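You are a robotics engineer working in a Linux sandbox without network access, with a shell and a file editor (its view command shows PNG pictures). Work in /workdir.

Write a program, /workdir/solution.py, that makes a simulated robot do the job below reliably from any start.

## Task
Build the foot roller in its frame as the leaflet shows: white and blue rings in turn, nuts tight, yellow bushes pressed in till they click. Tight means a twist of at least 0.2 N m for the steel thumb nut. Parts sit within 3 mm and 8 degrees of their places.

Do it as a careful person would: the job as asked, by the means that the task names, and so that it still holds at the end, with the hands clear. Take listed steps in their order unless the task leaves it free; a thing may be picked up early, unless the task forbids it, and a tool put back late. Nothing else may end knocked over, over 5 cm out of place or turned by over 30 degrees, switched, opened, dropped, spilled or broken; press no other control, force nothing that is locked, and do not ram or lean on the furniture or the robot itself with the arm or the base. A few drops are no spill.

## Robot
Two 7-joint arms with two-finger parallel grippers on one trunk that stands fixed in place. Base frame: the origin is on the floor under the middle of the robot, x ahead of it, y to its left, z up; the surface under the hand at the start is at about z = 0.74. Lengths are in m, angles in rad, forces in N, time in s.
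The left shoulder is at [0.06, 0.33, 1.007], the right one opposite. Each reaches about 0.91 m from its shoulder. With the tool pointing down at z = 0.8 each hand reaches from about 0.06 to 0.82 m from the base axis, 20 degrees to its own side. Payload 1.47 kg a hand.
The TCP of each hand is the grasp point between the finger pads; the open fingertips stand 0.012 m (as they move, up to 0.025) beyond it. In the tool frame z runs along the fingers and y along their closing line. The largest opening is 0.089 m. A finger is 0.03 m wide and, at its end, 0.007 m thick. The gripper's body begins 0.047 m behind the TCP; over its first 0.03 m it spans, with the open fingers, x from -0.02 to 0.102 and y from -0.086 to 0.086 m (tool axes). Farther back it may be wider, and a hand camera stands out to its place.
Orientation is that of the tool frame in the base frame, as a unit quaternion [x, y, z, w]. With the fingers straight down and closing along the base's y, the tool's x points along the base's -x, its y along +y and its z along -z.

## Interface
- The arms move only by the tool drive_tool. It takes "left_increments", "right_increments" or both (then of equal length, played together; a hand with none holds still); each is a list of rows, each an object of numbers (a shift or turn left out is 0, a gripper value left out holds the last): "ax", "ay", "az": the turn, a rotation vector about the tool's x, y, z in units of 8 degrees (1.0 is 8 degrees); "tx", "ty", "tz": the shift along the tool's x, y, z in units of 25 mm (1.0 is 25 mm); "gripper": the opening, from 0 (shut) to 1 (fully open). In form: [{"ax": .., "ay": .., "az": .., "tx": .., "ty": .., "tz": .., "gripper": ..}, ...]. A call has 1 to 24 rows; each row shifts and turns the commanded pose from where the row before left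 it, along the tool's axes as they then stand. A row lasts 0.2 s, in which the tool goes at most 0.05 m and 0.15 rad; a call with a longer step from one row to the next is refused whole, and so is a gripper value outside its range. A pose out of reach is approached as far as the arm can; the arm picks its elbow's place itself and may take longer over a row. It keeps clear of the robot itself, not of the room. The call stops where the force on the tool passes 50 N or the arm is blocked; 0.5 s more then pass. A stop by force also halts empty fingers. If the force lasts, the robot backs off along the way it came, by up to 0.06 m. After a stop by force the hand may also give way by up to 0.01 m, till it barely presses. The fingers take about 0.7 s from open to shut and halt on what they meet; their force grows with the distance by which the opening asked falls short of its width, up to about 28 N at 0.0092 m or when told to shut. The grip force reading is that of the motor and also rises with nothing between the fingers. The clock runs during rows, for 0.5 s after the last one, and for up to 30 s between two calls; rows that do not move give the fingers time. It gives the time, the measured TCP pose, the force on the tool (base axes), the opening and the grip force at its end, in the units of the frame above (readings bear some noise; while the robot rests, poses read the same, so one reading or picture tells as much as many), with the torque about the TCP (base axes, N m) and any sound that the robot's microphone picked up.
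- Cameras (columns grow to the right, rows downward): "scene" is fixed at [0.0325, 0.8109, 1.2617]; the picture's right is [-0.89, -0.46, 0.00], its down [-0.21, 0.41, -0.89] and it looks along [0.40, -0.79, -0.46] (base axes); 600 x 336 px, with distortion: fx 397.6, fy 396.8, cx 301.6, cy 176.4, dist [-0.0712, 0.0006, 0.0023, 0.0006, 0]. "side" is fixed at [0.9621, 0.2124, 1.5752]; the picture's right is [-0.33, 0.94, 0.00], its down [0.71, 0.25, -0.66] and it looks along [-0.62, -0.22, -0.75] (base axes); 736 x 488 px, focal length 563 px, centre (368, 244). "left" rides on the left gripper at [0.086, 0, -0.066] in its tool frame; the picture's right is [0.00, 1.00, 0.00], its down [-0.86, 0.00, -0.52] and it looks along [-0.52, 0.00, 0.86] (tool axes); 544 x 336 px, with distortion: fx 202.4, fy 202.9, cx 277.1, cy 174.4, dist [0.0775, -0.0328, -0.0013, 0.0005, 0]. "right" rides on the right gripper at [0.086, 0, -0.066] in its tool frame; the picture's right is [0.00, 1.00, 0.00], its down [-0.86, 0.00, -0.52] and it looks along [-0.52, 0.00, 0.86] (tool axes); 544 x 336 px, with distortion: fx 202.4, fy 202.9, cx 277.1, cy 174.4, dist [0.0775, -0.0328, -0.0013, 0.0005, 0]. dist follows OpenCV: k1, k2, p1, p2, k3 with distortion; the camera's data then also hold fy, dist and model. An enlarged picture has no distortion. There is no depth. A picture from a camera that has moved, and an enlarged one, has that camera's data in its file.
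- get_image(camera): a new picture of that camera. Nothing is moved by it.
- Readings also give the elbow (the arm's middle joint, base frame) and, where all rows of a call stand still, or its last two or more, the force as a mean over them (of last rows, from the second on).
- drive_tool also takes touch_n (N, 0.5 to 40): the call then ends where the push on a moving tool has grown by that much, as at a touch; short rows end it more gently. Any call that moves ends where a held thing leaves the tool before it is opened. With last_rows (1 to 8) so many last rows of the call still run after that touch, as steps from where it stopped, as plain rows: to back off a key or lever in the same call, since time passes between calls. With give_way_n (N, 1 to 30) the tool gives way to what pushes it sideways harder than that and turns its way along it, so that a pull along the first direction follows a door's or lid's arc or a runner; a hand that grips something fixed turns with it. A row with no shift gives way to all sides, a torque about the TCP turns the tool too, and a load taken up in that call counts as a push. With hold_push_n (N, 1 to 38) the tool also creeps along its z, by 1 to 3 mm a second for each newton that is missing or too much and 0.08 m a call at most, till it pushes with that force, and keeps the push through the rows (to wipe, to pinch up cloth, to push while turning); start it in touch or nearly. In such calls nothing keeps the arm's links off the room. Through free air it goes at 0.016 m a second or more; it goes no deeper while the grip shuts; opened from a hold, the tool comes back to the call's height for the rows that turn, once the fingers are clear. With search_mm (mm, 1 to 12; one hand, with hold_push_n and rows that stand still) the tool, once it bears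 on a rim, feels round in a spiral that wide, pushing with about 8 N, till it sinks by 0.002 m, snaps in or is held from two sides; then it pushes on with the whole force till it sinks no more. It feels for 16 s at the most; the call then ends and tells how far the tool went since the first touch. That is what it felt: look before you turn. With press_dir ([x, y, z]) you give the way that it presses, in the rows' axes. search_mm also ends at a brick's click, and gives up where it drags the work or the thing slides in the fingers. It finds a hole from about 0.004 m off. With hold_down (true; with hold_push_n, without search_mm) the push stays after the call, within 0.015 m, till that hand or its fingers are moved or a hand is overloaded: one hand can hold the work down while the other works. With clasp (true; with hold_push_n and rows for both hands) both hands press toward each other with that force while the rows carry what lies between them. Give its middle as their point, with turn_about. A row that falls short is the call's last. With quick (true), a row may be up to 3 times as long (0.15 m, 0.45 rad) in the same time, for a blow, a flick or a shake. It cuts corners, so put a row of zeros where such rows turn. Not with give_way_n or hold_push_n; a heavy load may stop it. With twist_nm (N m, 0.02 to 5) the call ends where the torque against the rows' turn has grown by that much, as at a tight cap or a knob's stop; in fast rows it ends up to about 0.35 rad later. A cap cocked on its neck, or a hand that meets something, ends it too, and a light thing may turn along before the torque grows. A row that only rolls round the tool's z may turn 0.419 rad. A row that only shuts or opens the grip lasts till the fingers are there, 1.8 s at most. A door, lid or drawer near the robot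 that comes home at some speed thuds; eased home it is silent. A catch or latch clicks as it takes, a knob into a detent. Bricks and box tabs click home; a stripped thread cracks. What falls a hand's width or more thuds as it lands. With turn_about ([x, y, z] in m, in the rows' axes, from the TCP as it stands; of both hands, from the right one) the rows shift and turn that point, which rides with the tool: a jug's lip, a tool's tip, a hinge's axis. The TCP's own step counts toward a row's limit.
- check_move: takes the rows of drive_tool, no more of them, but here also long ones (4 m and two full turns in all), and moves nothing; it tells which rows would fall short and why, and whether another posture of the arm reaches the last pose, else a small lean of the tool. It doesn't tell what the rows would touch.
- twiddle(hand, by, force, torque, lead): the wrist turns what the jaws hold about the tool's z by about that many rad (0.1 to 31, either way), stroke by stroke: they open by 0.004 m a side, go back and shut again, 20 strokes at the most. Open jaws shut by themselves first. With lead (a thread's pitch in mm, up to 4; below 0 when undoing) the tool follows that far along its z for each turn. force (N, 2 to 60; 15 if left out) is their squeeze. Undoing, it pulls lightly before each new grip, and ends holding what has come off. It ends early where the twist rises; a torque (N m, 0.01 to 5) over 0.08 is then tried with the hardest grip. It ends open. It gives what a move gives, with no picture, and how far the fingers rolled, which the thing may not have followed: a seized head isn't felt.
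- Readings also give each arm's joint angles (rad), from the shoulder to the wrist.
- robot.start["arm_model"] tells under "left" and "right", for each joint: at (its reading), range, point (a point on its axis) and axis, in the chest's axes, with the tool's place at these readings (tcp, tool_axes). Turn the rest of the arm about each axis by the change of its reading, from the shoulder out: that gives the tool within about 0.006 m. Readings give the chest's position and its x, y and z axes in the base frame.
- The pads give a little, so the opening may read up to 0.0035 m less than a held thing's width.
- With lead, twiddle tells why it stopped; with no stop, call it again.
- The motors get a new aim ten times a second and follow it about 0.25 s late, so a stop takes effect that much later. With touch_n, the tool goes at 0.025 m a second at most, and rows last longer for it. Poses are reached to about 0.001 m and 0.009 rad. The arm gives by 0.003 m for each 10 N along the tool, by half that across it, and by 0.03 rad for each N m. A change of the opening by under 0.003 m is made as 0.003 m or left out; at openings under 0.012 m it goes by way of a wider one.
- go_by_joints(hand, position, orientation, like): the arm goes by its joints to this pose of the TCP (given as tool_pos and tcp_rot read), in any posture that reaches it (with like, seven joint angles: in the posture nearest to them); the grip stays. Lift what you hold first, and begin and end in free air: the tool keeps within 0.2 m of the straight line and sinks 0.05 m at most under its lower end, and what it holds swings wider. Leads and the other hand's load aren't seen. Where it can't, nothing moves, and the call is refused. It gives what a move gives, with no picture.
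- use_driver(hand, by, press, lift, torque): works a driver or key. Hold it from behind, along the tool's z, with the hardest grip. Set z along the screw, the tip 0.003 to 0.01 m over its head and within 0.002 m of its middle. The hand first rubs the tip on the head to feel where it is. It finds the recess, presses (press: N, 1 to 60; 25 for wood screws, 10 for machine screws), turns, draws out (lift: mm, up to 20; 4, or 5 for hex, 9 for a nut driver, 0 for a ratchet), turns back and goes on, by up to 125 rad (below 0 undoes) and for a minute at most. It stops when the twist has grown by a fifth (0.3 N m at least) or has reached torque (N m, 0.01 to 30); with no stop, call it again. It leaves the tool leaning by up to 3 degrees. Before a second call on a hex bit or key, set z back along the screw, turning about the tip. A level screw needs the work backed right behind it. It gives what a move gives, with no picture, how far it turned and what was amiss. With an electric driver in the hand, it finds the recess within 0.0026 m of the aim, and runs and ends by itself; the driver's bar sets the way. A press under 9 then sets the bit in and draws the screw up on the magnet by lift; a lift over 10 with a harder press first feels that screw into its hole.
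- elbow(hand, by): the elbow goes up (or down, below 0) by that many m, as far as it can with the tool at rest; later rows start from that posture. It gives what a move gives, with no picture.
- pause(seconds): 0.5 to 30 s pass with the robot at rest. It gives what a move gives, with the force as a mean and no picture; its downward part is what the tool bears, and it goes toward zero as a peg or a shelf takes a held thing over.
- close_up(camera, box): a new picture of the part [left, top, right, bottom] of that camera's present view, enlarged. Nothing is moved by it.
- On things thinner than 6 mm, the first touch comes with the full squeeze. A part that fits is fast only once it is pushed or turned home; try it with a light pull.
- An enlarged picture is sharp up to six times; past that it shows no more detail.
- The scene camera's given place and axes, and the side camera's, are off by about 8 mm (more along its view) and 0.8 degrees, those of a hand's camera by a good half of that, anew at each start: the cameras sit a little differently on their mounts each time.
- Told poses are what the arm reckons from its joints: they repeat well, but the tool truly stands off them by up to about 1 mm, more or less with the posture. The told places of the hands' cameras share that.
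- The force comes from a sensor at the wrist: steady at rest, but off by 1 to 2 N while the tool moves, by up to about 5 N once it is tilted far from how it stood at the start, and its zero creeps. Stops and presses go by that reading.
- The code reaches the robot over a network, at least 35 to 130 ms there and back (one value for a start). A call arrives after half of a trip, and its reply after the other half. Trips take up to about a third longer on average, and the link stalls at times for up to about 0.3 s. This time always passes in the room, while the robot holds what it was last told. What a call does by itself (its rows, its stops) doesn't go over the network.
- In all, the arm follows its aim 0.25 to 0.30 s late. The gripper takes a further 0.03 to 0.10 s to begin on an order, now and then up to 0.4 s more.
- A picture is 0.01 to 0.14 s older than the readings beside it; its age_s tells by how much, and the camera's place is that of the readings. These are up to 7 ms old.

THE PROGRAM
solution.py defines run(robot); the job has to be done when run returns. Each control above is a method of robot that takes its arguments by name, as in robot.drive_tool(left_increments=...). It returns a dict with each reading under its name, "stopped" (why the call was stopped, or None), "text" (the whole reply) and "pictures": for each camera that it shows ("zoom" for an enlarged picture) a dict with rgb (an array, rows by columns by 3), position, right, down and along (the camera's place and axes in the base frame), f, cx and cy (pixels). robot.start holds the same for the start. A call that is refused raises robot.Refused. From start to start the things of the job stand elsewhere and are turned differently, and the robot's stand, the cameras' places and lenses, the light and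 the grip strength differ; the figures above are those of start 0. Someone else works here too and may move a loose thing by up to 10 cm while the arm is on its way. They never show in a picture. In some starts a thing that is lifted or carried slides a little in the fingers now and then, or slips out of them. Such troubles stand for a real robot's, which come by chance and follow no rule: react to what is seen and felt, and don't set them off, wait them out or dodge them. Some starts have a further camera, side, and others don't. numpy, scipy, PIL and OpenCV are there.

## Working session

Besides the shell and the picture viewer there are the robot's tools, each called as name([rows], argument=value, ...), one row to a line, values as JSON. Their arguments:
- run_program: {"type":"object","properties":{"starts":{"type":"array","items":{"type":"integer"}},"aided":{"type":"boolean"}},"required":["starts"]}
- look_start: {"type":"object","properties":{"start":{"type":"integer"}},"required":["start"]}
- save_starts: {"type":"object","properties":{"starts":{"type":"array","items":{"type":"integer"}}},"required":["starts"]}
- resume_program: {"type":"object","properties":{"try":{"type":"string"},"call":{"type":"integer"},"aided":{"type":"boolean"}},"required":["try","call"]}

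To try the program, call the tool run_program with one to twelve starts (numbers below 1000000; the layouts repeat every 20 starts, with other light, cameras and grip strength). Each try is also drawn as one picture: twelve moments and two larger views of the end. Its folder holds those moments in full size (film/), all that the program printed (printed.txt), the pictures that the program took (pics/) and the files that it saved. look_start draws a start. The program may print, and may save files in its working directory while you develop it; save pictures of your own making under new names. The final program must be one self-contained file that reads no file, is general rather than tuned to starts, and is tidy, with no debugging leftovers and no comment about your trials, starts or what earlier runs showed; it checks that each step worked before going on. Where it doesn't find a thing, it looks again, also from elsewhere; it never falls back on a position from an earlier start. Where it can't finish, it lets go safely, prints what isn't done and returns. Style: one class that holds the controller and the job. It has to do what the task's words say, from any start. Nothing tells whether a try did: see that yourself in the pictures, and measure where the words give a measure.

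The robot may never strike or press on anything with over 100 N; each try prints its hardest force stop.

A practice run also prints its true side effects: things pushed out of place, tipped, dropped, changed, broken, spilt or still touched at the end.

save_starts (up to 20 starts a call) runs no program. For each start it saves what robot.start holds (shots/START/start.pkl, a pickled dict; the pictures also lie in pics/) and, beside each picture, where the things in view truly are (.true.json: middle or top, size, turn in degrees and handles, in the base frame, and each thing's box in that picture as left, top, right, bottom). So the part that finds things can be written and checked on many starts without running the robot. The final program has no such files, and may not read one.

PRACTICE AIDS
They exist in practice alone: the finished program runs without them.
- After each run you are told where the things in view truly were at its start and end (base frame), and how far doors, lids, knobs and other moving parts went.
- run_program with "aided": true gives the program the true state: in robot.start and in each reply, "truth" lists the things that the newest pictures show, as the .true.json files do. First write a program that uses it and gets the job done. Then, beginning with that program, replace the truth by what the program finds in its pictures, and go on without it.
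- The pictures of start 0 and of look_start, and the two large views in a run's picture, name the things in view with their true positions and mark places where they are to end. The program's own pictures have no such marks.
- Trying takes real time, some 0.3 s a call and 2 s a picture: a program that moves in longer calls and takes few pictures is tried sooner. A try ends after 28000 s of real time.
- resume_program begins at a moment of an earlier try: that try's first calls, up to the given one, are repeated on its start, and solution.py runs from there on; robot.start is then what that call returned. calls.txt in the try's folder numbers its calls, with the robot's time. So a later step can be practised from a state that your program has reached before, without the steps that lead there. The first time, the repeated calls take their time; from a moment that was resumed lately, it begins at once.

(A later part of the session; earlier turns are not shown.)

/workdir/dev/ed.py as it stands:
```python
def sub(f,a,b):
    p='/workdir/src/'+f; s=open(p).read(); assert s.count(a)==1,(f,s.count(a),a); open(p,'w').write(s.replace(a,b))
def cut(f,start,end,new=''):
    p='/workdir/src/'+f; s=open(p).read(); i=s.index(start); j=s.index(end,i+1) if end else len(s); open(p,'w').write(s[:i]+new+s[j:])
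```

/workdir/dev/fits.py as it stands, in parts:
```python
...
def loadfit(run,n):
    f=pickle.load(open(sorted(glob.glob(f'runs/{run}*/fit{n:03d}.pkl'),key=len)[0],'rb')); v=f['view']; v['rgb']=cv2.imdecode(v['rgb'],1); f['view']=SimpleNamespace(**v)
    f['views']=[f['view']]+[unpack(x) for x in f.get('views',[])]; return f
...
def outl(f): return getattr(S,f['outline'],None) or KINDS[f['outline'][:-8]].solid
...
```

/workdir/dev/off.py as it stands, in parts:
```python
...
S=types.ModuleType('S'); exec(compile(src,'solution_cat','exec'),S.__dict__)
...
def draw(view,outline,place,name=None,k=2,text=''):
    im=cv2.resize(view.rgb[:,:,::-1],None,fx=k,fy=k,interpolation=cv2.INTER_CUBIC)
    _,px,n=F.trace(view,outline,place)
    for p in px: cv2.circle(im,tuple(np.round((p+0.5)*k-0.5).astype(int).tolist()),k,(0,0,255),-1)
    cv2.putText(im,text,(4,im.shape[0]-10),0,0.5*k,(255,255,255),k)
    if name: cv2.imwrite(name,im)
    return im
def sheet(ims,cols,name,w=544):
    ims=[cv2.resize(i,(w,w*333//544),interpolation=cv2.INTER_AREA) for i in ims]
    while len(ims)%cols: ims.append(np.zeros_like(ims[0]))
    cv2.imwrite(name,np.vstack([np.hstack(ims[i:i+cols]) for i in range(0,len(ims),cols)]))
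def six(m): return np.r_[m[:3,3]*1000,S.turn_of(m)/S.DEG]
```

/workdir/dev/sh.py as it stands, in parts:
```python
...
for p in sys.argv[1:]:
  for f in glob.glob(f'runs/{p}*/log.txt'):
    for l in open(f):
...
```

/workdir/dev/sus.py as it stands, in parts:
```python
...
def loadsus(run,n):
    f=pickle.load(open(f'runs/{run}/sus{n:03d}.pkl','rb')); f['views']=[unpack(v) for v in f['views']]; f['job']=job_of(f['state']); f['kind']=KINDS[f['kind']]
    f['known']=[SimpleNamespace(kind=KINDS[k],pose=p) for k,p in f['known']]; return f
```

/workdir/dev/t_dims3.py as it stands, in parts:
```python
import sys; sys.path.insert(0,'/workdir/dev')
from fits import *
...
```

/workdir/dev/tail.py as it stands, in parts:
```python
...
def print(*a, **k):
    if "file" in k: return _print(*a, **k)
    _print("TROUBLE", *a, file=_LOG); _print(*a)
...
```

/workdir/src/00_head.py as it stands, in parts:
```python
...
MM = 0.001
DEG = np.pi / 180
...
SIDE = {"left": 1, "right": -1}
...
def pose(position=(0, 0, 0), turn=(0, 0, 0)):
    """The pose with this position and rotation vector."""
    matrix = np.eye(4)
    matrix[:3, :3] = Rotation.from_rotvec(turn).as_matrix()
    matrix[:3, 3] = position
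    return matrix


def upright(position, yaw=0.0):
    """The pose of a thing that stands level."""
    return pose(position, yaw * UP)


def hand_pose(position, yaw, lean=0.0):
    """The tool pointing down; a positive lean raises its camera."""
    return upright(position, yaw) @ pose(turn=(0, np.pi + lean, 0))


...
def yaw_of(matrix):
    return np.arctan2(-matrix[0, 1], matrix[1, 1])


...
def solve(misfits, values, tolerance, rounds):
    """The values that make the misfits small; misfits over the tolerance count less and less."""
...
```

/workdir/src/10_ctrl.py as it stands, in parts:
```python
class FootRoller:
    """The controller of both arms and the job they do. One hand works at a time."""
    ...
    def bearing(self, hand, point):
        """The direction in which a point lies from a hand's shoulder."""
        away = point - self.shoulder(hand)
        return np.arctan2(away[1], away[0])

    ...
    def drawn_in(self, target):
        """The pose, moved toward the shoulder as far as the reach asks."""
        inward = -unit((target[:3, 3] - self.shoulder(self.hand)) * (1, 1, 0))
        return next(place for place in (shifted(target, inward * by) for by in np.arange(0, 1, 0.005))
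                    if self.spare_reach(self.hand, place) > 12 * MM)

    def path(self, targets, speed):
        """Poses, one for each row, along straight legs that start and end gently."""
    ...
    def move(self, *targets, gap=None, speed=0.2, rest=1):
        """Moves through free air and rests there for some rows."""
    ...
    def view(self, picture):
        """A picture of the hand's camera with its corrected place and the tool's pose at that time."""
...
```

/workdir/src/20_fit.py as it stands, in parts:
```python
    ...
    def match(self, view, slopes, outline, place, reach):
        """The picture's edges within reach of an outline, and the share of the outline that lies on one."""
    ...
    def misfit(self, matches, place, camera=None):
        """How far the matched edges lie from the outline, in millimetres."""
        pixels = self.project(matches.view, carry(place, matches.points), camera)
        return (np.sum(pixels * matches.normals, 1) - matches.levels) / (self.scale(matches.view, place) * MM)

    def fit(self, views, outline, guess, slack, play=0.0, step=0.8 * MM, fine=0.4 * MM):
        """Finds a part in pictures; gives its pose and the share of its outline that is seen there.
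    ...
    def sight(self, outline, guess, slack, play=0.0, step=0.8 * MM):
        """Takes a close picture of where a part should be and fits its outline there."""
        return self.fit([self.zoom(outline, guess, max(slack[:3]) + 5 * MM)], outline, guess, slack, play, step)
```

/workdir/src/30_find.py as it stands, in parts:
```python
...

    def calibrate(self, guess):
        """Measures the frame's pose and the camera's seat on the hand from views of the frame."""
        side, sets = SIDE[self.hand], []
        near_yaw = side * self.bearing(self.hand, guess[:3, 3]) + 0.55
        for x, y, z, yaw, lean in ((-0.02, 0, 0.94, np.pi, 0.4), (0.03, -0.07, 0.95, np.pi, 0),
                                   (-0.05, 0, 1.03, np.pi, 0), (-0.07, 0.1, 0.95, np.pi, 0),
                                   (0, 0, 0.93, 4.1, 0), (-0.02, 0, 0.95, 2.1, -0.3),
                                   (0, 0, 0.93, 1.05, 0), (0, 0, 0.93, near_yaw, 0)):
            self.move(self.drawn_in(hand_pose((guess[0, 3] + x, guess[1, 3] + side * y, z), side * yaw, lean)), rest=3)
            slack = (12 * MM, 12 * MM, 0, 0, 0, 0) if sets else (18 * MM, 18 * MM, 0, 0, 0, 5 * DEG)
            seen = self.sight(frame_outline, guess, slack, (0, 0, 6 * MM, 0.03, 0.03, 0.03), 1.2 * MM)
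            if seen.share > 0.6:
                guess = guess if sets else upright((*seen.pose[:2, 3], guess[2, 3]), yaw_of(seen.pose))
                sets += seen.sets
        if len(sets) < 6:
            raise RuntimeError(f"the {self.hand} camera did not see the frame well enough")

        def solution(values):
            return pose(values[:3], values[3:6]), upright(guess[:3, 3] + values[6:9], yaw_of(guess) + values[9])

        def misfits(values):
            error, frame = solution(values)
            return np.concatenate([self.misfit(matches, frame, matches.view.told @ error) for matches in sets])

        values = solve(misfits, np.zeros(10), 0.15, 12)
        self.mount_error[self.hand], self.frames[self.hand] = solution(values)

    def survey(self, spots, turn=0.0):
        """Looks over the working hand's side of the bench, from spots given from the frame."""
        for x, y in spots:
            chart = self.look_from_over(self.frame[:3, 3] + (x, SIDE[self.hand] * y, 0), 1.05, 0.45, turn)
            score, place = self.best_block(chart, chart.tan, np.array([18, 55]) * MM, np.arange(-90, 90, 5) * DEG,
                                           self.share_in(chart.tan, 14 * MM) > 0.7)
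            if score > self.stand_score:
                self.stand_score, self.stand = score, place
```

```bash
cd /workdir && cat dev/fits.py dev/off.py dev/sus.py dev/st.py; grep -h "calibrate\| cal " runs/020_start6*/log.txt; grep -h " cal " runs/019*/log.txt runs/020*/log.txt | cut -c1-70 | head -40
```

```text
from off import *
def loadfit(run,n):
    f=pickle.load(open(sorted(glob.glob(f'runs/{run}*/fit{n:03d}.pkl'),key=len)[0],'rb')); v=f['view']; v['rgb']=cv2.imdecode(v['rgb'],1); f['view']=SimpleNamespace(**v)
    f['views']=[f['view']]+[unpack(x) for x in f.get('views',[])]; return f
def unpack(v): return SimpleNamespace(**dict(v,rgb=cv2.imdecode(v['rgb'],1)))
KINDS={k.name:k for k in (SHAFT,WHITE,BLUE,PLATE,NUT,BUSH)}
def outl(f): return getattr(S,f['outline'],None) or KINDS[f['outline'][:-8]].solid
if __name__=='__main__':
    run=sys.argv[1]; ims=[]; redo='redo' in sys.argv
    for n in [int(a) for a in sys.argv[2:] if a.isdigit()]:
        f=loadfit(run,n); o=outl(f)
        if redo:
            r=F.fit(f['views'],o,f['guess'],*f['args'],**f['kw']); f['pose']=r.pose; f['share']=r.share; print(n,round(r.share,2),six(np.linalg.inv(f['guess'])@r.pose))
        im=draw(f['view'],o,f['pose'])[::-1,::-1].copy(); cv2.putText(im,f"{n} {f['who']} {f['share']:.2f}",(5,40),0,1.2,(0,255,255),2); ims.append(im)
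    sheet(ims,min(3,len(ims)),'dev/t1.png')
import sys,glob,types,pickle,numpy as np,cv2,time
src=''.join(open(f).read() for f in sorted(glob.glob('/workdir/src/*.py')))
S=types.ModuleType('S'); exec(compile(src,'solution_cat','exec'),S.__dict__)
globals().update({k:v for k,v in S.__dict__.items() if not k.startswith('__')})
F=S.FootRoller.__new__(S.FootRoller)
np.set_printoptions(suppress=True,linewidth=170,precision=3)
def draw(view,outline,place,name=None,k=2,text=''):
    im=cv2.resize(view.rgb[:,:,::-1],None,fx=k,fy=k,interpolation=cv2.INTER_CUBIC)
    _,px,n=F.trace(view,outline,place)
    for p in px: cv2.circle(im,tuple(np.round((p+0.5)*k-0.5).astype(int).tolist()),k,(0,0,255),-1)
    cv2.putText(im,text,(4,im.shape[0]-10),0,0.5*k,(255,255,255),k)
    if name: cv2.imwrite(name,im)
    return im
def sheet(ims,cols,name,w=544):
    ims=[cv2.resize(i,(w,w*333//544),interpolation=cv2.INTER_AREA) for i in ims]
    while len(ims)%cols: ims.append(np.zeros_like(ims[0]))
    cv2.imwrite(name,np.vstack([np.hstack(ims[i:i+cols]) for i in range(0,len(ims),cols)]))
def six(m): return np.r_[m[:3,3]*1000,S.turn_of(m)/S.DEG]
from fits import *
import zlib,io
class U(pickle.Unpickler):
    def persistent_load(s,n): return KINDS[n]
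def job_of(b):
    J=S.FootRoller.__new__(S.FootRoller); vars(J).update(U(io.BytesIO(zlib.decompress(b))).load()); return J
def loadsus(run,n):
    f=pickle.load(open(f'runs/{run}/sus{n:03d}.pkl','rb')); f['views']=[unpack(v) for v in f['views']]; f['job']=job_of(f['state']); f['kind']=KINDS[f['kind']]
    f['known']=[SimpleNamespace(kind=KINDS[k],pose=p) for k,p in f['known']]; return f
# st.py runprefix : per-run summary of troubles and unusual fits
import re,sys,glob
for d in sorted(glob.glob(f'/workdir/runs/{sys.argv[1]}*')):
    h=None; out=[]; step=''; last=''; n=0
    for l in open(d+'/log.txt',errors='ignore'):
        m=re.match(r'  #(\d+) \w+ ([lr]) t(\d+)',l)
        if m:
            h=m.group(2); n=m.group(1); t=m.group(3)
            if 'search_mm' in l: out.append(f'{step}:search#{n}')
            if 'heard' in l and 'bush' not in step: out.append(f"{step}:#{n} heard {l.split('heard: ')[1].split('|')[0].strip()}")
        if l.startswith('ADD'): w=l.split(); step=w[1]+(w[3] if w[2] in('top','thumb','yellow') else w[2])
        m=re.match(r' fit(\d+) (check_held|on_spindle|close_on) \w+ ([\d.]+) d(\[.*?\])',l)
        if m:
            v=eval(m.group(4)); s=float(m.group(3))
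            if s<0.56 or max(abs(v[0]),abs(v[1]))>2 or abs(v[2])>2.4 or max(map(abs,v[3:5]))>1.6: out.append(f"{step}:f{m.group(1)} {m.group(2)[:5]} {h} {s} {m.group(4).replace(' ','')}")
        if l.startswith('TROUBLE'): out.append(f"{step}:#{n} !{l[8:].strip()[:90]}")
        if l.startswith(('PUT_DOWN','SEARCH','RESCUE')): out.append(f"{step}:{l.split()[0].lower()}")
        if 'Error' in l: out.append(l.strip())
    print(d.split('/')[-1],'calls',n,'t',t,'|',' | '.join(out)[:int(sys.argv[2]) if len(sys.argv)>2 else 900])
 fit1 calibrate frame 1.00 d[1.6, -2.5, 11.6, -0.1, -0.0, 0.0] at[551.6, 45.5, 765.6]
 fit2 calibrate frame 0.59 d[3.3, -0.9, 10.1, 1.6, 0.5, -0.8] at[554.9, 44.6, 764.1]
 fit3 calibrate frame 1.00 d[4.5, 0.3, 12.2, -0.0, -0.1, 0.0] at[556.1, 45.8, 766.2]
 fit4 calibrate frame 0.58 d[4.5, 1.1, 12.3, -3.8, -0.2, 0.2] at[556.0, 46.6, 766.3]
 fit5 calibrate frame 0.99 d[0.5, 1.8, 12.5, -0.2, 0.0, 0.1] at[552.1, 47.3, 766.5]
 fit6 calibrate frame 0.59 d[9.3, 4.2, 10.3, 3.4, -0.3, -0.1] at[560.9, 49.7, 764.3]
 fit7 calibrate frame 0.99 d[7.8, 7.3, 12.7, 0.3, -0.2, 0.2] at[559.4, 52.8, 766.7]
 fit8 calibrate frame 1.00 d[3.5, 9.1, 12.1, 0.0, 0.1, 0.0] at[555.1, 54.6, 766.1]
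    self.calibrate(guess)
  File "solution.py", line 750, in calibrate
 cal right [-6.1, -2.4, -3.6, -0.1, 0.0, -0.2] [455.9, -99.0, 754.8, 0
 cal left [-0.5, -1.5, 0.1, -0.0, 0.2, 0.1] [454.8, -99.1, 752.9, 0.0,
 cal right [0.4, 4.3, -9.2, -0.4, -0.2, 0.1] [504.0, -99.6, 754.2, 0.0
 cal left [2.2, -1.8, 1.1, -0.2, 0.0, -0.1] [504.9, -99.0, 753.0, 0.0,
 cal right [-2.0, -4.1, -12.6, -0.4, 0.5, -0.1] [504.9, 99.7, 754.3, 0
 cal left [-2.0, 0.3, -1.0, -0.1, 0.2, -0.1] [504.6, 99.6, 753.7, 0.0,
 cal right [-4.1, -3.9, -7.0, -0.2, -0.4, 0.7] [455.2, -50.5, 754.3, 0
 cal left [1.1, -2.3, -9.6, 0.4, 0.2, 0.2] [454.8, -50.1, 752.7, 0.0, 
 cal right [6.4, 3.6, -2.2, -0.4, 0.6, 0.3] [554.4, 50.2, 754.7, 0.0, 
 cal left [4.1, 7.9, 4.7, -0.1, 0.2, 0.3] [555.4, 50.2, 753.6, 0.0, 0.
 cal right [4.6, -3.4, -2.0, -0.2, -0.1, -0.2] [504.9, -50.5, 754.5, 0
 cal left [-0.9, -2.1, -0.5, -0.2, 0.6, 0.3] [506.1, -48.7, 751.1, 0.0
 cal right [-3.8, -2.8, -0.7, 0.2, -0.0, 0.2] [455.4, 0.6, 754.8, 0.0,
 cal left [2.5, -2.6, -4.5, -0.0, 0.2, -0.1] [455.0, 0.5, 753.4, 0.0, 
 cal right [0.8, 1.4, -7.5, 0.0, -0.1, 0.0] [506.3, -50.6, 754.1, 0.0,
 cal left [2.4, -0.5, -5.0, -0.2, -0.1, -0.1] [504.8, -48.5, 752.8, 0.
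 cal right [-0.5, 3.4, -9.6, -0.3, -0.0, -0.2] [455.5, -100.2, 755.6, 
 cal left [3.5, 0.4, -0.7, -0.0, 0.1, 0.6] [454.5, -99.3, 752.7, 0.0, 
 cal right [2.4, -3.6, 8.4, 0.3, -0.0, -0.3] [454.2, 49.8, 754.5, 0.0,
 cal left [-2.8, -3.8, 4.7, 0.1, -0.1, -0.2] [454.6, 50.0, 752.7, 0.0,
 cal right [0.6, -5.4, -6.4, 0.1, -0.2, 0.1] [455.8, 0.8, 755.2, 0.0, 
 cal left [-4.3, 2.0, 7.8, 0.3, 0.2, -0.5] [454.2, 1.1, 753.3, 0.0, 0.
 cal right [-0.7, -3.7, -7.7, 0.1, -0.3, 0.2] [555.0, 1.3, 754.4, 0.0,
 cal left [0.9, -1.2, -6.4, 0.4, -0.4, 0.3] [555.3, -1.0, 754.2, 0.0, 
 cal right [2.0, 0.2, -3.1, 0.5, 0.1, 0.1] [405.0, -48.7, 754.9, 0.0, 
 cal left [2.0, -1.1, -8.3, 0.1, -0.2, 0.0] [404.5, -50.0, 752.5, 0.0,
 cal right [2.0, 4.0, -2.8, 0.0, -0.1, 0.3] [554.4, -50.0, 754.9, 0.0,
 cal left [-1.3, 1.0, 5.2, -0.2, -0.2, 0.3] [554.9, -50.6, 752.8, 0.0,
 cal right [-0.8, -2.4, -3.4, -0.7, 0.3, 0.0] [505.9, 49.0, 754.4, 0.0
 cal left [-2.2, -2.8, -0.2, 0.0, -0.4, 0.3] [505.2, 49.5, 752.4, 0.0,
 cal right [-0.7, -1.5, 0.4, -0.1, 0.2, -0.3] [554.9, -0.3, 755.4, 0.0
 cal left [-1.4, 5.3, 2.0, -0.4, -0.1, -0.4] [554.7, 0.4, 753.1, 0.0, 
 cal right [0.4, -5.5, -1.2, 0.1, 0.2, -0.1] [504.8, 100.5, 754.3, 0.0
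 cal left [0.1, -0.7, 9.8, 0.4, -0.0, -0.1] [504.1, 100.4, 753.0, 0.0,
```

```bash
cd /workdir && cat > /tmp/e.py <<'EOF'
import sys; sys.path.insert(0,'/workdir/dev')
from ed import *
cut('30_find.py','    def calibrate(self, guess):','    def survey(','''    def calibrate(self, guess):
        """Measures the frame's pose and the camera's seat on the hand from views of the frame."""
        side, frame, sets, values = SIDE[self.hand], guess, [], np.zeros(10)
        near_yaw = side * self.bearing(self.hand, guess[:3, 3]) + 0.55

        def solution(values):
            return pose(values[:3], values[3:6]), upright(guess[:3, 3] + values[6:9], yaw_of(guess) + values[9])

        def misfits(values):
            error, frame = solution(values)
            return np.concatenate([self.misfit(matches, frame, matches.view.told @ error) for matches in sets]
                                  + [values * (15, 15, 15, 10, 10, 10, 5, 5, 50, 0)])

        views = ((-0.02, 0, 0.94, np.pi, 0.4), (0.03, -0.07, 0.95, np.pi, 0), (-0.05, 0, 1.03, np.pi, 0),
                 (-0.07, 0.1, 0.95, np.pi, 0), (0, 0, 0.93, 4.1, 0), (-0.02, 0, 0.95, 2.1, -0.3),
                 (0, 0, 0.93, 1.05, 0), (0, 0, 0.93, near_yaw, 0))
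        for x, y, z, yaw, lean in views * 2:
            self.move(self.drawn_in(hand_pose((frame[0, 3] + x, frame[1, 3] + side * y, z), side * yaw, lean)), rest=3)
            slack = (10 * MM, 10 * MM, 3 * MM, 0, 0, 0) if sets else (18 * MM, 18 * MM, 15 * MM, 0, 0, 5 * DEG)
            seen = self.sight(frame_outline, frame, slack, (0, 0, 6 * MM, 0.03, 0.03, 0.03), 1.2 * MM)
            if seen.share > 0.7:
                sets += seen.sets
                values = solve(misfits, values, 0.15, 12)
                self.mount_error[self.hand], frame = solution(values)
            if len(sets) == len(views):
                self.frames[self.hand] = frame
                return
        raise RuntimeError(f"the {self.hand} camera did not see the frame well enough")

''')
EOF
python3 /tmp/e.py && sed -n '/def calibrate/,/def survey/p' src/30_find.py | tail -8
cat > dev/tcal.py <<'EOF'
from fits import *
import re
from multiprocessing import Pool
def one(d):
    run=d.split('/')[-1]; out=[]
    ns=[int(m[1]) for l in open(d+'/log.txt',errors='ignore') if (m:=re.match(r' fit(\d+) calibrate',l))]
    old=[l.strip() for l in open(d+'/log.txt',errors='ignore') if l.startswith(' cal ')]
    for k,hand in enumerate(('right','left')):
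        fs=[loadfit(run,n) for n in ns[8*k:8*k+8]]
        if len(fs)<8: break
        J=S.FootRoller.__new__(S.FootRoller); J.hand=hand; J.mount_error={hand:np.eye(4)}; J.frames={}
        it=iter(fs*2); J.move=lambda *a,**k:None; sh=[]
        def zoom(*a):
            v=next(it)['view']; v.camera=v.told@J.mount_error[hand]; return v
        J.zoom=zoom; fit=J.fit
        def f2(*a,**k):
            r=fit(*a,**k); sh.append((round(r.share,2),round(float(np.linalg.norm((np.linalg.inv(a[2])@r.pose)[:3,3]))*1000))); return r
        J.fit=f2; t=time.process_time()
        try: J.calibrate(fs[0]['guess']); 
        except RuntimeError as e: out.append(f'{run} {e} {sh}'); continue
        s=f'{run} {hand} n{len(sh)} min{min(x[0] for x in sh)} d{[x[1] for x in sh]} t{time.process_time()-t:.0f}'
        if k<len(old):
            a,b=eval('['+old[k][old[k].index('['):].replace('] [','],[')+']'); s+=f' diff {np.abs(six(J.mount_error[hand])-a).max():.2f} {np.abs(six(J.frames[hand])-b).max():.2f}'
        out.append(s)
    return '\n'.join(out)
if __name__=='__main__':
    ds=[d for p in sys.argv[1:] for d in sorted(glob.glob(f'runs/{p}*'))]
    with Pool(4) as p:
        for s in p.imap(one,ds): print(s)
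EOF
nproc; python3 dev/tcal.py 019 020 2>&1 | tail -40
```

```text
                values = solve(misfits, values, 0.15, 12)
                self.mount_error[self.hand], frame = solution(values)
            if len(sets) == len(views):
                self.frames[self.hand] = frame
                return
        raise RuntimeError(f"the {self.hand} camera did not see the frame well enough")

    def survey(self, spots, turn=0.0):
2
019_start12 right n8 min0.98 d[3, 1, 1, 0, 2, 1, 0, 0] t5 diff 0.05 0.04
019_start12 left n12 min0.0 d[3, 1, 1, 1, 10, 6, 15, 0, 0, 0, 0, 0] t5 diff 80.65 80.98
019_start14 right n12 min0.0 d[10, 2, 3, 0, 0, 0, 0, 0, 0, 1, 0, 1] t6 diff 150.54 150.01
019_start14 left n12 min0.0 d[3, 0, 1, 0, 10, 14, 0, 0, 0, 0, 0, 1] t5 diff 97.49 97.26
019_start15 right n12 min0.15 d[14, 2, 0, 1, 13, 11, 4, 13, 0, 0, 1, 1] t6 diff 49.21 49.34
019_start15 left n12 min0.0 d[2, 1, 0, 1, 0, 0, 0, 0, 0, 0, 1, 1] t5 diff 218.46 216.24
019_start16 right n8 min0.98 d[6, 2, 3, 2, 12, 1, 1, 0] t6 diff 0.03 0.02
019_start16 left n12 min0.0 d[13, 1, 1, 1, 8, 12, 14, 0, 0, 0, 0, 0] t5 diff 70.91 71.34
019_start18 right n8 min0.98 d[3, 2, 0, 0, 8, 1, 1, 0] t4 diff 0.15 0.14
019_start18 left n12 min0.0 d[11, 3, 2, 1, 14, 15, 0, 0, 0, 1, 0, 0] t5 diff 79.04 78.57
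019_start19 right n8 min0.99 d[2, 1, 1, 0, 3, 1, 1, 0] t4 diff 0.04 0.04
019_start19 left n8 min0.99 d[4, 1, 3, 2, 5, 1, 1, 1] t4 diff 0.04 0.05
019_start2 right n8 min0.99 d[2, 1, 1, 0, 4, 0, 0, 0] t4 diff 0.05 0.04
019_start2 left n12 min0.0 d[7, 1, 1, 2, 0, 0, 0, 0, 0, 0, 1, 0] t4 diff 237.27 236.92
019_start24 right n12 min0.0 d[10, 1, 3, 1, 10, 10, 9, 0, 1, 1, 0, 1] t5 diff 62.33 64.27
019_start24 left n12 min0.0 d[8, 1, 1, 1, 11, 12, 8, 0, 0, 0, 0, 1] t5 diff 58.30 57.29
019_start29 right n8 min0.99 d[9, 1, 1, 0, 2, 1, 1, 0] t4 diff 0.05 0.02
019_start29 left n8 min0.99 d[6, 2, 1, 1, 4, 1, 1, 1] t4 diff 0.05 0.05
019_start5 right n12 min0.13 d[11, 1, 1, 0, 10, 14, 4, 14, 0, 0, 0, 1] t4 diff 19.78 19.52
019_start5 left n11 min0.11 d[6, 2, 0, 0, 10, 15, 18, 5, 0, 0, 0] t4 diff 30.15 30.03
019_start7 right n8 min0.97 d[5, 3, 2, 1, 1, 0, 0, 0] t4 diff 0.04 0.04
019_start7 left n8 min0.99 d[6, 2, 0, 0, 1, 1, 1, 1] t4 diff 0.04 0.04
019_start8 right n8 min0.99 d[8, 2, 3, 2, 6, 1, 1, 0] t4 diff 0.06 0.03
019_start8 left n12 min0.0 d[8, 1, 2, 2, 0, 0, 0, 0, 0, 0, 0, 1] t4 diff 1064.59 1065.89
020_start0 right n8 min0.98 d[4, 1, 2, 1, 3, 0, 1, 0] t4 diff 0.04 0.05
020_start0 left n8 min0.99 d[11, 1, 1, 0, 2, 0, 0, 0] t4 diff 0.05 0.03
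020_start1 right n8 min0.99 d[4, 2, 1, 1, 1, 1, 0, 0] t4 diff 0.05 0.04
020_start1 left n8 min0.99 d[5, 1, 1, 0, 3, 0, 1, 1] t4 diff 0.04 0.04
020_start10 right n8 min0.98 d[3, 0, 1, 1, 1, 1, 0, 0] t4 diff 0.04 0.03
020_start10 left n8 min0.98 d[5, 1, 2, 1, 3, 1, 1, 1] t4 diff 0.04 0.04
020_start13 right n8 min0.99 d[3, 1, 1, 0, 2, 1, 1, 0] t4 diff 0.05 0.05
020_start13 left n8 min0.99 d[8, 2, 2, 1, 7, 0, 0, 0] t3 diff 0.14 0.11
020_start3 right n12 min0.0 d[2, 1, 0, 0, 0, 0, 0, 0, 0, 0, 1, 1] t4 diff 165.12 164.97
020_start3 left n12 min0.0 d[9, 1, 2, 1, 0, 0, 0, 0, 0, 1, 0, 1] t4 diff 119.74 118.52
020_start6 right n8 min0.99 d[12, 2, 1, 1, 8, 0, 0, 1] t3
```

```bash
cd /workdir && cat > /tmp/e.py <<'EOF'
import sys; sys.path.insert(0,'/workdir/dev')
from ed import *
cut('30_find.py','    def calibrate(self, guess):','    def survey(','''    def calibrate(self, guess):
        """Measures the frame's pose and the camera's seat on the hand from views of the frame."""
        side, sets = SIDE[self.hand], []
        near_yaw = side * self.bearing(self.hand, guess[:3, 3]) + 0.55
        for x, y, z, yaw, lean in ((-0.02, 0, 0.94, np.pi, 0.4), (0.03, -0.07, 0.95, np.pi, 0),
                                   (-0.05, 0, 1.03, np.pi, 0), (-0.07, 0.1, 0.95, np.pi, 0),
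                                   (0, 0, 0.93, 4.1, 0), (-0.02, 0, 0.95, 2.1, -0.3),
                                   (0, 0, 0.93, 1.05, 0), (0, 0, 0.93, near_yaw, 0)):
            self.move(self.drawn_in(hand_pose((guess[0, 3] + x, guess[1, 3] + side * y, z), side * yaw, lean)), rest=3)
            slack = (20 * MM, 20 * MM, 5 * MM, 0, 0, 0) if sets else (20 * MM, 20 * MM, 17 * MM, 0, 0, 5 * DEG)
            seen = self.sight(frame_outline, guess, slack, (0, 0, 0, 0.03, 0.03, 0.03), 1.2 * MM)
            if seen.share > 0.7:
                guess = guess if sets else upright(seen.pose[:3, 3], yaw_of(seen.pose))
                sets += seen.sets
        if len(sets) < 6:
            raise RuntimeError(f"the {self.hand} camera did not see the frame well enough")

        def solution(values):
            return pose(values[:3], values[3:6]), upright(guess[:3, 3] + values[6:9], yaw_of(guess) + values[9])

        def misfits(values):
            error, frame = solution(values)
            return np.concatenate([self.misfit(matches, frame, matches.view.told @ error) for matches in sets])

        self.mount_error[self.hand], self.frames[self.hand] = solution(solve(misfits, np.zeros(10), 0.15, 12))

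''')
EOF
python3 /tmp/e.py; sed -i 's/Pool(4)/Pool(2)/' dev/tcal.py; python3 dev/tcal.py 019 020 017 2>&1 | awk '{print $1,$2,$3,$4,$(NF-3),$(NF-1),$NF}' | column -c 200
```

```text
bash: column: command not found
```

```bash
cd /workdir && python3 dev/tcal.py 019 020 2>&1 | awk '{printf "%s %s %s %s %s %s %s | ", substr($1,2,2) substr($1,10),substr($2,1,1),$3,$4,$(NF-3),$(NF-1),$NF}'
```

```text
1912 r n8 min0.98 t6 0.05 0.04 | 1912 l n8 min0.99 t5 0.05 0.04 | 1914 r n8 min0.99 t5 0.04 0.03 | 1914 l n8 min0.99 t5 0.04 0.04 | 1915 r n8 min0.98 t5 0.04 0.04 | 1915 l n8 min0.99 t5 0.03 0.05 | 1916 r n8 min0.98 t5 0.03 0.03 | 1916 l n8 min0.98 t5 0.04 0.04 | 1918 r n8 min0.98 t5 0.15 0.14 | 1918 l n8 min0.99 t5 0.15 0.18 | 1919 r n8 min0.99 t5 0.04 0.04 | 1919 l n8 min0.99 t5 0.04 0.05 | 192 r n8 min0.99 t5 0.05 0.04 | 192 l n8 min0.98 t6 0.05 0.04 | 1924 r n8 min0.99 t5 0.05 0.05 | 1924 l n8 min0.99 t6 0.05 0.03 | 1929 r n8 min0.99 t5 0.04 0.02 | 1929 l n8 min0.99 t5 0.04 0.05 | 195 r n8 min0.99 t5 0.33 0.10 | 195 l n8 min0.99 t6 0.05 0.05 | 197 r n8 min0.97 t6 0.04 0.05 | 197 l n8 min0.99 t5 0.04 0.05 | 198 r n8 min0.99 t5 0.04 0.04 | 198 l n8 min0.99 t6 0.04 0.04 | 200 r n8 min0.98 t5 0.04 0.05 | 200 l n8 min0.99 t6 0.05 0.03 | 201 r n8 min0.99 t6 0.05 0.04 | 201 l n8 min0.99 t5 0.04 0.04 | 2010 r n8 min0.98 t5 0.04 0.03 | 2010 l n8 min0.98 t6 0.04 0.04 | 2013 r n8 min0.99 t5 0.05 0.05 | 2013 l n8 min0.99 t5 0.14 0.11 | 203 r n8 min0.97 t5 0.05 0.04 | 203 l n8 min0.98 t6 0.05 0.05 | 206 r n8 min0.99 11, 10] t6 | 
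```

```bash
cd /workdir && ls runs | sed 's/_start.*//' | uniq -c | tr '\n' ' '; echo; for d in runs/01[0-9]*; do awk -v d=$(basename $d) '/^ADD/{s=$2" "$3" "$4} /left the tool/ && !/injected/ && !/^TROUBLE/{match($0,/p\[[^]]*\]/); print d, s, $1, $4, $5, substr($0,RSTART,RLENGTH)}' $d/log.txt 2>/dev/null; done | head -40
```

```text
      1 002       1 003       1 004       1 005       1 006       6 007       1 008       1 009       1 010       2 011       1 012       4 013       1 014       1 015       1 016       8 017       1 018      12 019       6 020 
010_start0 ['blue ring', -1, #173 t309 r22 p[378.1, -72.1, 940.0]
010_start0 ['blue ring', -1, RuntimeError: arm did 
013_start2 15 yellow bush #358 t1004 r6 p[457.0, 31.8, 910.1]
017_start0 14 thumb nut #328 t748 r14 p[324.5, -205.6, 803.7]
017_start1 12 top plate #302 t562 r6 p[399.5, 248.9, 800.5]
017_start1 14 thumb nut #375 t845 r14 p[612.0, -211.6, 939.5]
017_start1 14 thumb nut #395 t877 r10 p[616.7, -234.5, 803.5]
017_start11 10 blue ring #244 t463 r14 p[415.3, -35.2, 940.5]
017_start11 16 yellow bush #406 t1089 r14 p[306.4, -113.0, 807.6]
017_start6 15 yellow bush #346 t922 r11 p[656.8, 92.7, 806.7]
019_start12 9 white ring #233 t428 r13 p[551.1, -54.1, 801.0]
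019_start19 10 blue ring #246 t484 r14 p[454.6, -417.3, 803.9]
019_start19 11 white ring #287 t560 r14 p[511.0, -15.0, 940.2]
019_start19 13 thumb nut #348 t668 r13 p[388.3, -131.9, 803.6]
019_start19 14 thumb nut #388 t908 r12 p[536.9, -355.9, 804.7]
019_start8 10 blue ring #235 t435 r13 p[643.6, -98.9, 803.5]
```

```bash
cd /workdir && for d in runs/020_start{1,3,10,13}; do echo $d; awk '/^ADD/{n=$3} n=="thumb"' $d/log.txt | grep -a "examine\|suspects\|righting\|TROUBLE" | cut -c1-150 | sed 's/ d\[[^]]*\]//; s/ examine thumb_nut//' | head -14; done
```

```text
runs/020_start1
TROUBLE the thumb nut has slipped out of the fingers
 suspects140 [[526, -156, 752], [584, -156, 752], [786, -128, 752], [784, -154, 752], [778, -244, 752], [790, -70, 752]] near [555.0, -127.0]
 fit141 0.33 at[522.5, -157.2, 741.8] tilt154 [0.3, 0.37, 0.33, 0.33] []
 fit142 0.31 at[591.3, -158.7, 744.8] tilt145 [0.34, 0.28, 0.19, 0.35] []
 fit143 0.37 at[790.6, -140.4, 759.1] tilt93 [0.44, 0.64, 0.29, 0.14] []
 fit144 0.45 at[790.1, -159.6, 748.8] tilt93 [0.49, 0.65, 0.26, 0.41] []
 righting right None
 righting left None
TROUBLE there is no room to grip the fallen thumb nut
 suspects147 [[526, -156, 752], [584, -156, 752], [786, -132, 752], [784, -160, 752], [792, -50, 752], [790, -78, 752]] near [555.0, -127.0]
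 fit148 0.33 at[522.4, -157.5, 740.7] tilt161 [0.29, 0.35, 0.32, 0.34] []
 fit149 0.31 at[591.3, -158.6, 744.9] tilt144 [0.34, 0.28, 0.17, 0.34] []
 fit150 0.35 at[790.7, -140.5, 759.1] tilt94 [0.39, 0.64, 0.31, 0.18] []
 fit151 0.59 at[789.9, -163.2, 749.0] tilt93 [0.56, 0.64, 0.18, 0.62] []
runs/020_start3
TROUBLE the thumb nut has slipped out of the fingers
 suspects123 [[684, -112, 752], [476, -6, 752], [686, -54, 752], [534, -6, 752], [688, -32, 752], [690, -6, 752]] near [505.0, 26.0]
 fit124 0.51 at[695.9, -112.9, 745.8] tilt87 [0.51, 0.51, 0.11, 0.54] []
 righting right None
 righting left None
TROUBLE there is no room to grip the fallen thumb nut
 suspects127 [[686, -112, 752], [698, 52, 752], [696, 32, 752], [708, 160, 752], [702, 108, 752], [694, 12, 752]] near [505.0, 26.0]
 fit128 0.26 at[691.7, -123.7, 741.8] tilt84 [0.27, 0.24, 0.21, 0.44] []
 fit129 0.47 at[710.4, 69.8, 742.5] tilt89 [0.55, 0.61, 0.24, 0.38] []
 righting right None
 righting left None
TROUBLE there is no room to grip the fallen thumb nut
 suspects132 [[686, -112, 752], [704, 116, 752], [708, 160, 752], [698, 52, 752], [696, 32, 752], [694, 12, 752]] near [505.0, 26.0]
 fit133 0.37 at[695.2, -120.9, 746.1] tilt86 [0.69, 0.36, 0.11, 0.37] []
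runs/020_start10
TROUBLE the thumb nut has slipped out of the fingers
 suspects110 [[456, -84, 752], [476, -56, 752], [736, 80, 752], [534, -56, 752], [734, 116, 752], [742, -44, 752]] near [506.0, -27.0]
 fit111 0.60 at[455.1, -84.0, 746.9] tilt6 [0.58, 0.68, 0.52, 0.62] [('steel ', [0.454, -0.083, 
TROUBLE the fingers met something at the thumb nut
TROUBLE the fingers met something at the thumb nut
TROUBLE the fingers met something at the thumb nut
TROUBLE the fingers met something at the thumb nut
TROUBLE the fingers met something at the thumb nut
TROUBLE the fingers met something at the thumb nut
runs/020_start13
TROUBLE the thumb nut has slipped out of the fingers
 suspects109 [[690, 8, 752], [526, 106, 752], [786, 60, 752], [788, 82, 752], [784, 40, 752], [582, 106, 752]] near [556.0, 76.0]
 fit110 0.65 at[690.8, 8.7, 748.7] tilt3 [0.72, 0.7, 0.59, 0.56] []
TROUBLE the thumb nut has slipped out of the fingers
 suspects121 [[766, -204, 752], [526, -106, 752], [584, -106, 752], [392, -86, 752], [768, -128, 752], [776, -44, 752]] near [555.0, -76.0]
 fit122 0.51 at[777.2, -193.0, 745.7] tilt87 [0.51, 0.51, 0.11, 0.6] []
 righting right None
 righting left None
TROUBLE there is no room to grip the fallen thumb nut
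 suspects125 [[766, -196, 752], [526, -106, 752], [768, -134, 752], [584, -106, 752], [776, -48, 752], [778, -28, 752]] near [555.0, -76.0]
 fit126 0.35 at[777.8, -188.5, 746.3] tilt85 [0.51, 0.38, 0.09, 0.31] []
 fit127 0.31 at[522.0, -114.2, 743.2] tilt158 [0.27, 0.24, 0.35, 0.38] []
 fit128 0.26 at[773.0, -144.2, 757.0] tilt92 [0.31, 0.39, 0.2, 0.08] []
 fit129 0.33 at[583.8, -110.5, 742.1] tilt157 [0.4, 0.23, 0.33, 0.33] []
```

```bash
cd /workdir && cat > dev/mv.py <<'EOF'
from fits import *
ims=[]
for a in sys.argv[1:]:
    run,n=a.split(':'); f=loadfit(run,int(n))
    for v in f['views']:
        im=draw(v,outl(f),f['pose'],k=1); ims.append(im)
sheet(ims,4,'dev/t1.png',w=420)
EOF
python3 dev/mv.py 020_start10:111 020_start13:110 020_start1:141 020_start1:144; grep -a "left the tool\|injected" runs/020_start1/log.txt | tail -2 | cut -c1-200; ls runs/020_start1; tail -c 600 runs/020_start1/printed.txt
```

```text
calls.txt
film
film.png
fit001.pkl
fit002.pkl
fit003.pkl
fit004.pkl
fit005.pkl
fit006.pkl
fit007.pkl
fit008.pkl
fit009.pkl
fit010.pkl
fit011.pkl
fit012.pkl
fit013.pkl
fit014.pkl
fit015.pkl
fit016.pkl
fit017.pkl
fit018.pkl
fit019.pkl
fit020.pkl
fit021.pkl
fit022.pkl
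fit023.pkl
fit024.pkl
fit025.pkl
fit026.pkl
fit027.pkl
fit028.pkl
fit029.pkl
fit030.pkl
fit032.pkl
fit033.pkl
fit034.pkl
fit035.pkl
fit036.pkl
fit038.pkl
fit039.pkl
fit040.pkl
fit041.pkl
fit042.pkl
fit043.pkl
fit044.pkl
fit045.pkl
fit046.pkl
fit047.pkl
fit048.pkl
fit049.pkl
fit050.pkl
fit052.pkl
fit053.pkl
fit054.pkl
fit055.pkl
fit056.pkl
fit057.pkl
fit058.pkl
fit059.pkl
fit060.pkl
fit062.pkl
fit063.pkl
fit064.pkl
fit065.pkl
fit066.pkl
fit067.pkl
fit068.pkl
fit069.pkl
fit070.pkl
fit071.pkl
fit072.pkl
fit073.pkl
fit074.pkl
fit075.pkl
fit076.pkl
fit077.pkl
fit078.pkl
fit079.pkl
fit080.pkl
fit081.pkl
fit082.pkl
fit084.pkl
fit085.pkl
fit086.pkl
fit087.pkl
fit088.pkl
fit090.pkl
fit091.pkl
fit092.pkl
fit093.pkl
fit094.pkl
fit095.pkl
fit096.pkl
fit097.pkl
fit098.pkl
fit099.pkl
fit100.pkl
fit101.pkl
fit102.pkl
fit104.pkl
fit106.pkl
fit107.pkl
fit108.pkl
fit109.pkl
fit110.pkl
fit112.pkl
fit113.pkl
fit114.pkl
fit115.pkl
fit116.pkl
fit117.pkl
fit118.pkl
fit119.pkl
fit120.pkl
fit121.pkl
fit122.pkl
fit123.pkl
fit124.pkl
fit125.pkl
fit126.pkl
fit127.pkl
fit128.pkl
fit129.pkl
fit130.pkl
fit131.pkl
fit132.pkl
fit133.pkl
fit134.pkl
fit135.pkl
fit136.pkl
fit137.pkl
fit138.pkl
fit139.pkl
fit141.pkl
fit142.pkl
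fit143.pkl
fit144.pkl
fit145.pkl
fit146.pkl
fit148.pkl
fit149.pkl
fit150.pkl
fit151.pkl
fit152.pkl
fit153.pkl
fit155.pkl
fit156.pkl
fit157.pkl
fit158.pkl
fit159.pkl
fit160.pkl
fit162.pkl
fit163.pkl
fit164.pkl
fit165.pkl
fit166.pkl
fit167.pkl
fit169.pkl
fit170.pkl
fit171.pkl
fit172.pkl
fit173.pkl
fit174.pkl
fit175.pkl
fit177.pkl
fit178.pkl
fit179.pkl
fit180.pkl
log.txt
pics
printed.txt
solution.py
state049.z
state064.z
state080.z
state1030.z
state104.z
state139.z
state182.z
state200.z
state212.z
state255.z
state266.z
state309.z
state339.z
state344.z
state364.z
state376.z
state411.z
state467.z
state492.z
state559.z
state603.z
state622.z
state640.z
state657.z
state677.z
state696.z
state759.z
state824.z
state888.z
state954.z
sus031.pkl
sus037.pkl
sus051.pkl
sus061.pkl
sus083.pkl
sus089.pkl
sus103.pkl
sus105.pkl
sus111.pkl
sus140.pkl
sus147.pkl
sus154.pkl
sus161.pkl
sus168.pkl
sus176.pkl
he fingers
the white ring has slipped out of the fingers
the thumb nut has slipped out of the fingers
there is no room to grip the fallen thumb nut
there is no room to grip the fallen thumb nut
there is no room to grip the fallen thumb nut
there is no room to grip the fallen thumb nut
there is no room to grip the fallen thumb nut
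there is no room to grip the fallen thumb nut
                                                                                           ~~~~^^^^^^^^^^^^
  File "solution.py", line 1251, in add
    raise ValueError("gave up")
ValueError: gave up

fitted 14 calls 1096
```

View /workdir/dev/t1.png

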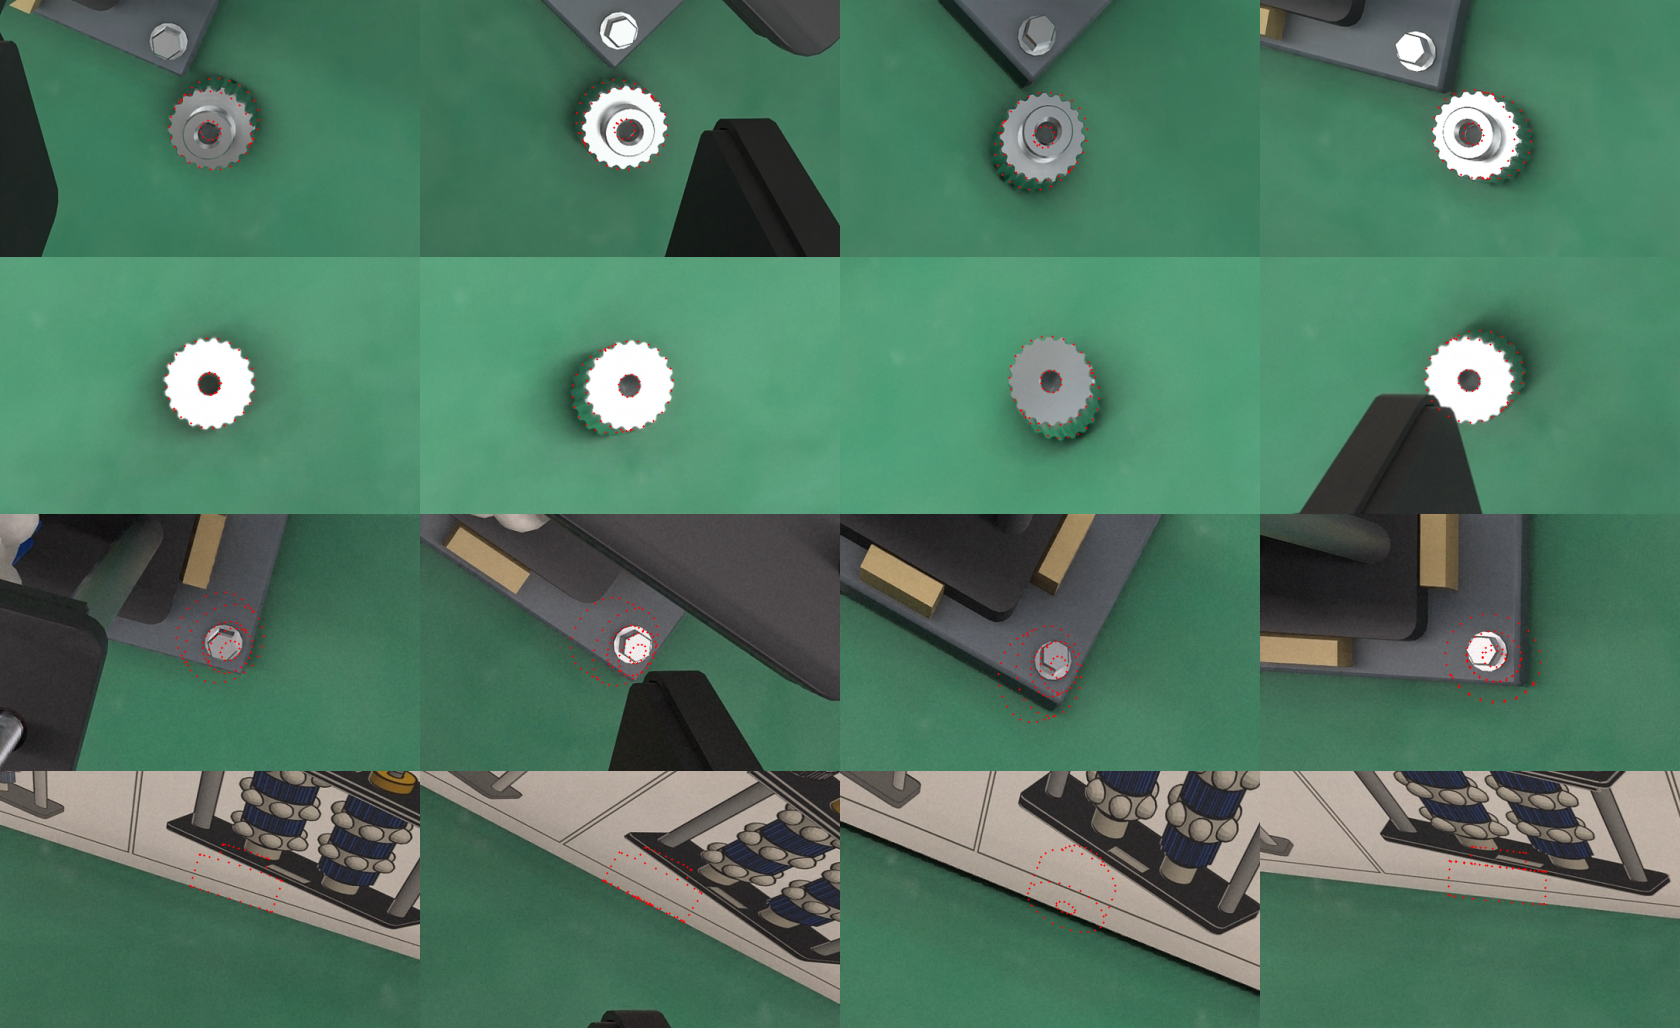

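```bash
cd /workdir && ls runs/020_start1/film; cat > /tmp/a.py <<'EOF'
import sys; sys.path.insert(0,'/workdir/dev')
from sus import *
for n in (140,147,154,161,168,176):
    f=loadsus('020_start1',n); print(n,[(t['name'][:9],t['centre'],t['tilt']) for t in f['truth'] if 'nut' in t['name']])
ims=[v.rgb[:,:,::-1] for n in (140,168) for v in loadsus('020_start1',n)['views']]
import cv2
sheet([np.ascontiguousarray(i) for i in ims[:4]]+[cv2.imread(f) for f in sorted(glob.glob('runs/020_start1/film/*'))[-2:]],3,'dev/t1.png',w=600)
EOF
python3 /tmp/a.py
```

```text
00_0s.png
01_58s.png
02_112s.png
03_181s.png
04_308s.png
05_513s.png
06_742s.png
07_994s.png
08_1275s.png
09_1612s.png
10_2001s.png
11_2483s.png
140 [('steel thu', [0.555, 0.026, 0.882], 0)]
147 [('steel thu', [0.555, 0.026, 0.882], 0)]
154 [('steel thu', [0.555, 0.026, 0.882], 0)]
161 [('steel thu', [0.555, 0.026, 0.882], 0)]
168 [('steel thu', [0.555, 0.026, 0.882], 0)]
176 [('steel thu', [0.555, 0.026, 0.882], 0)]
```

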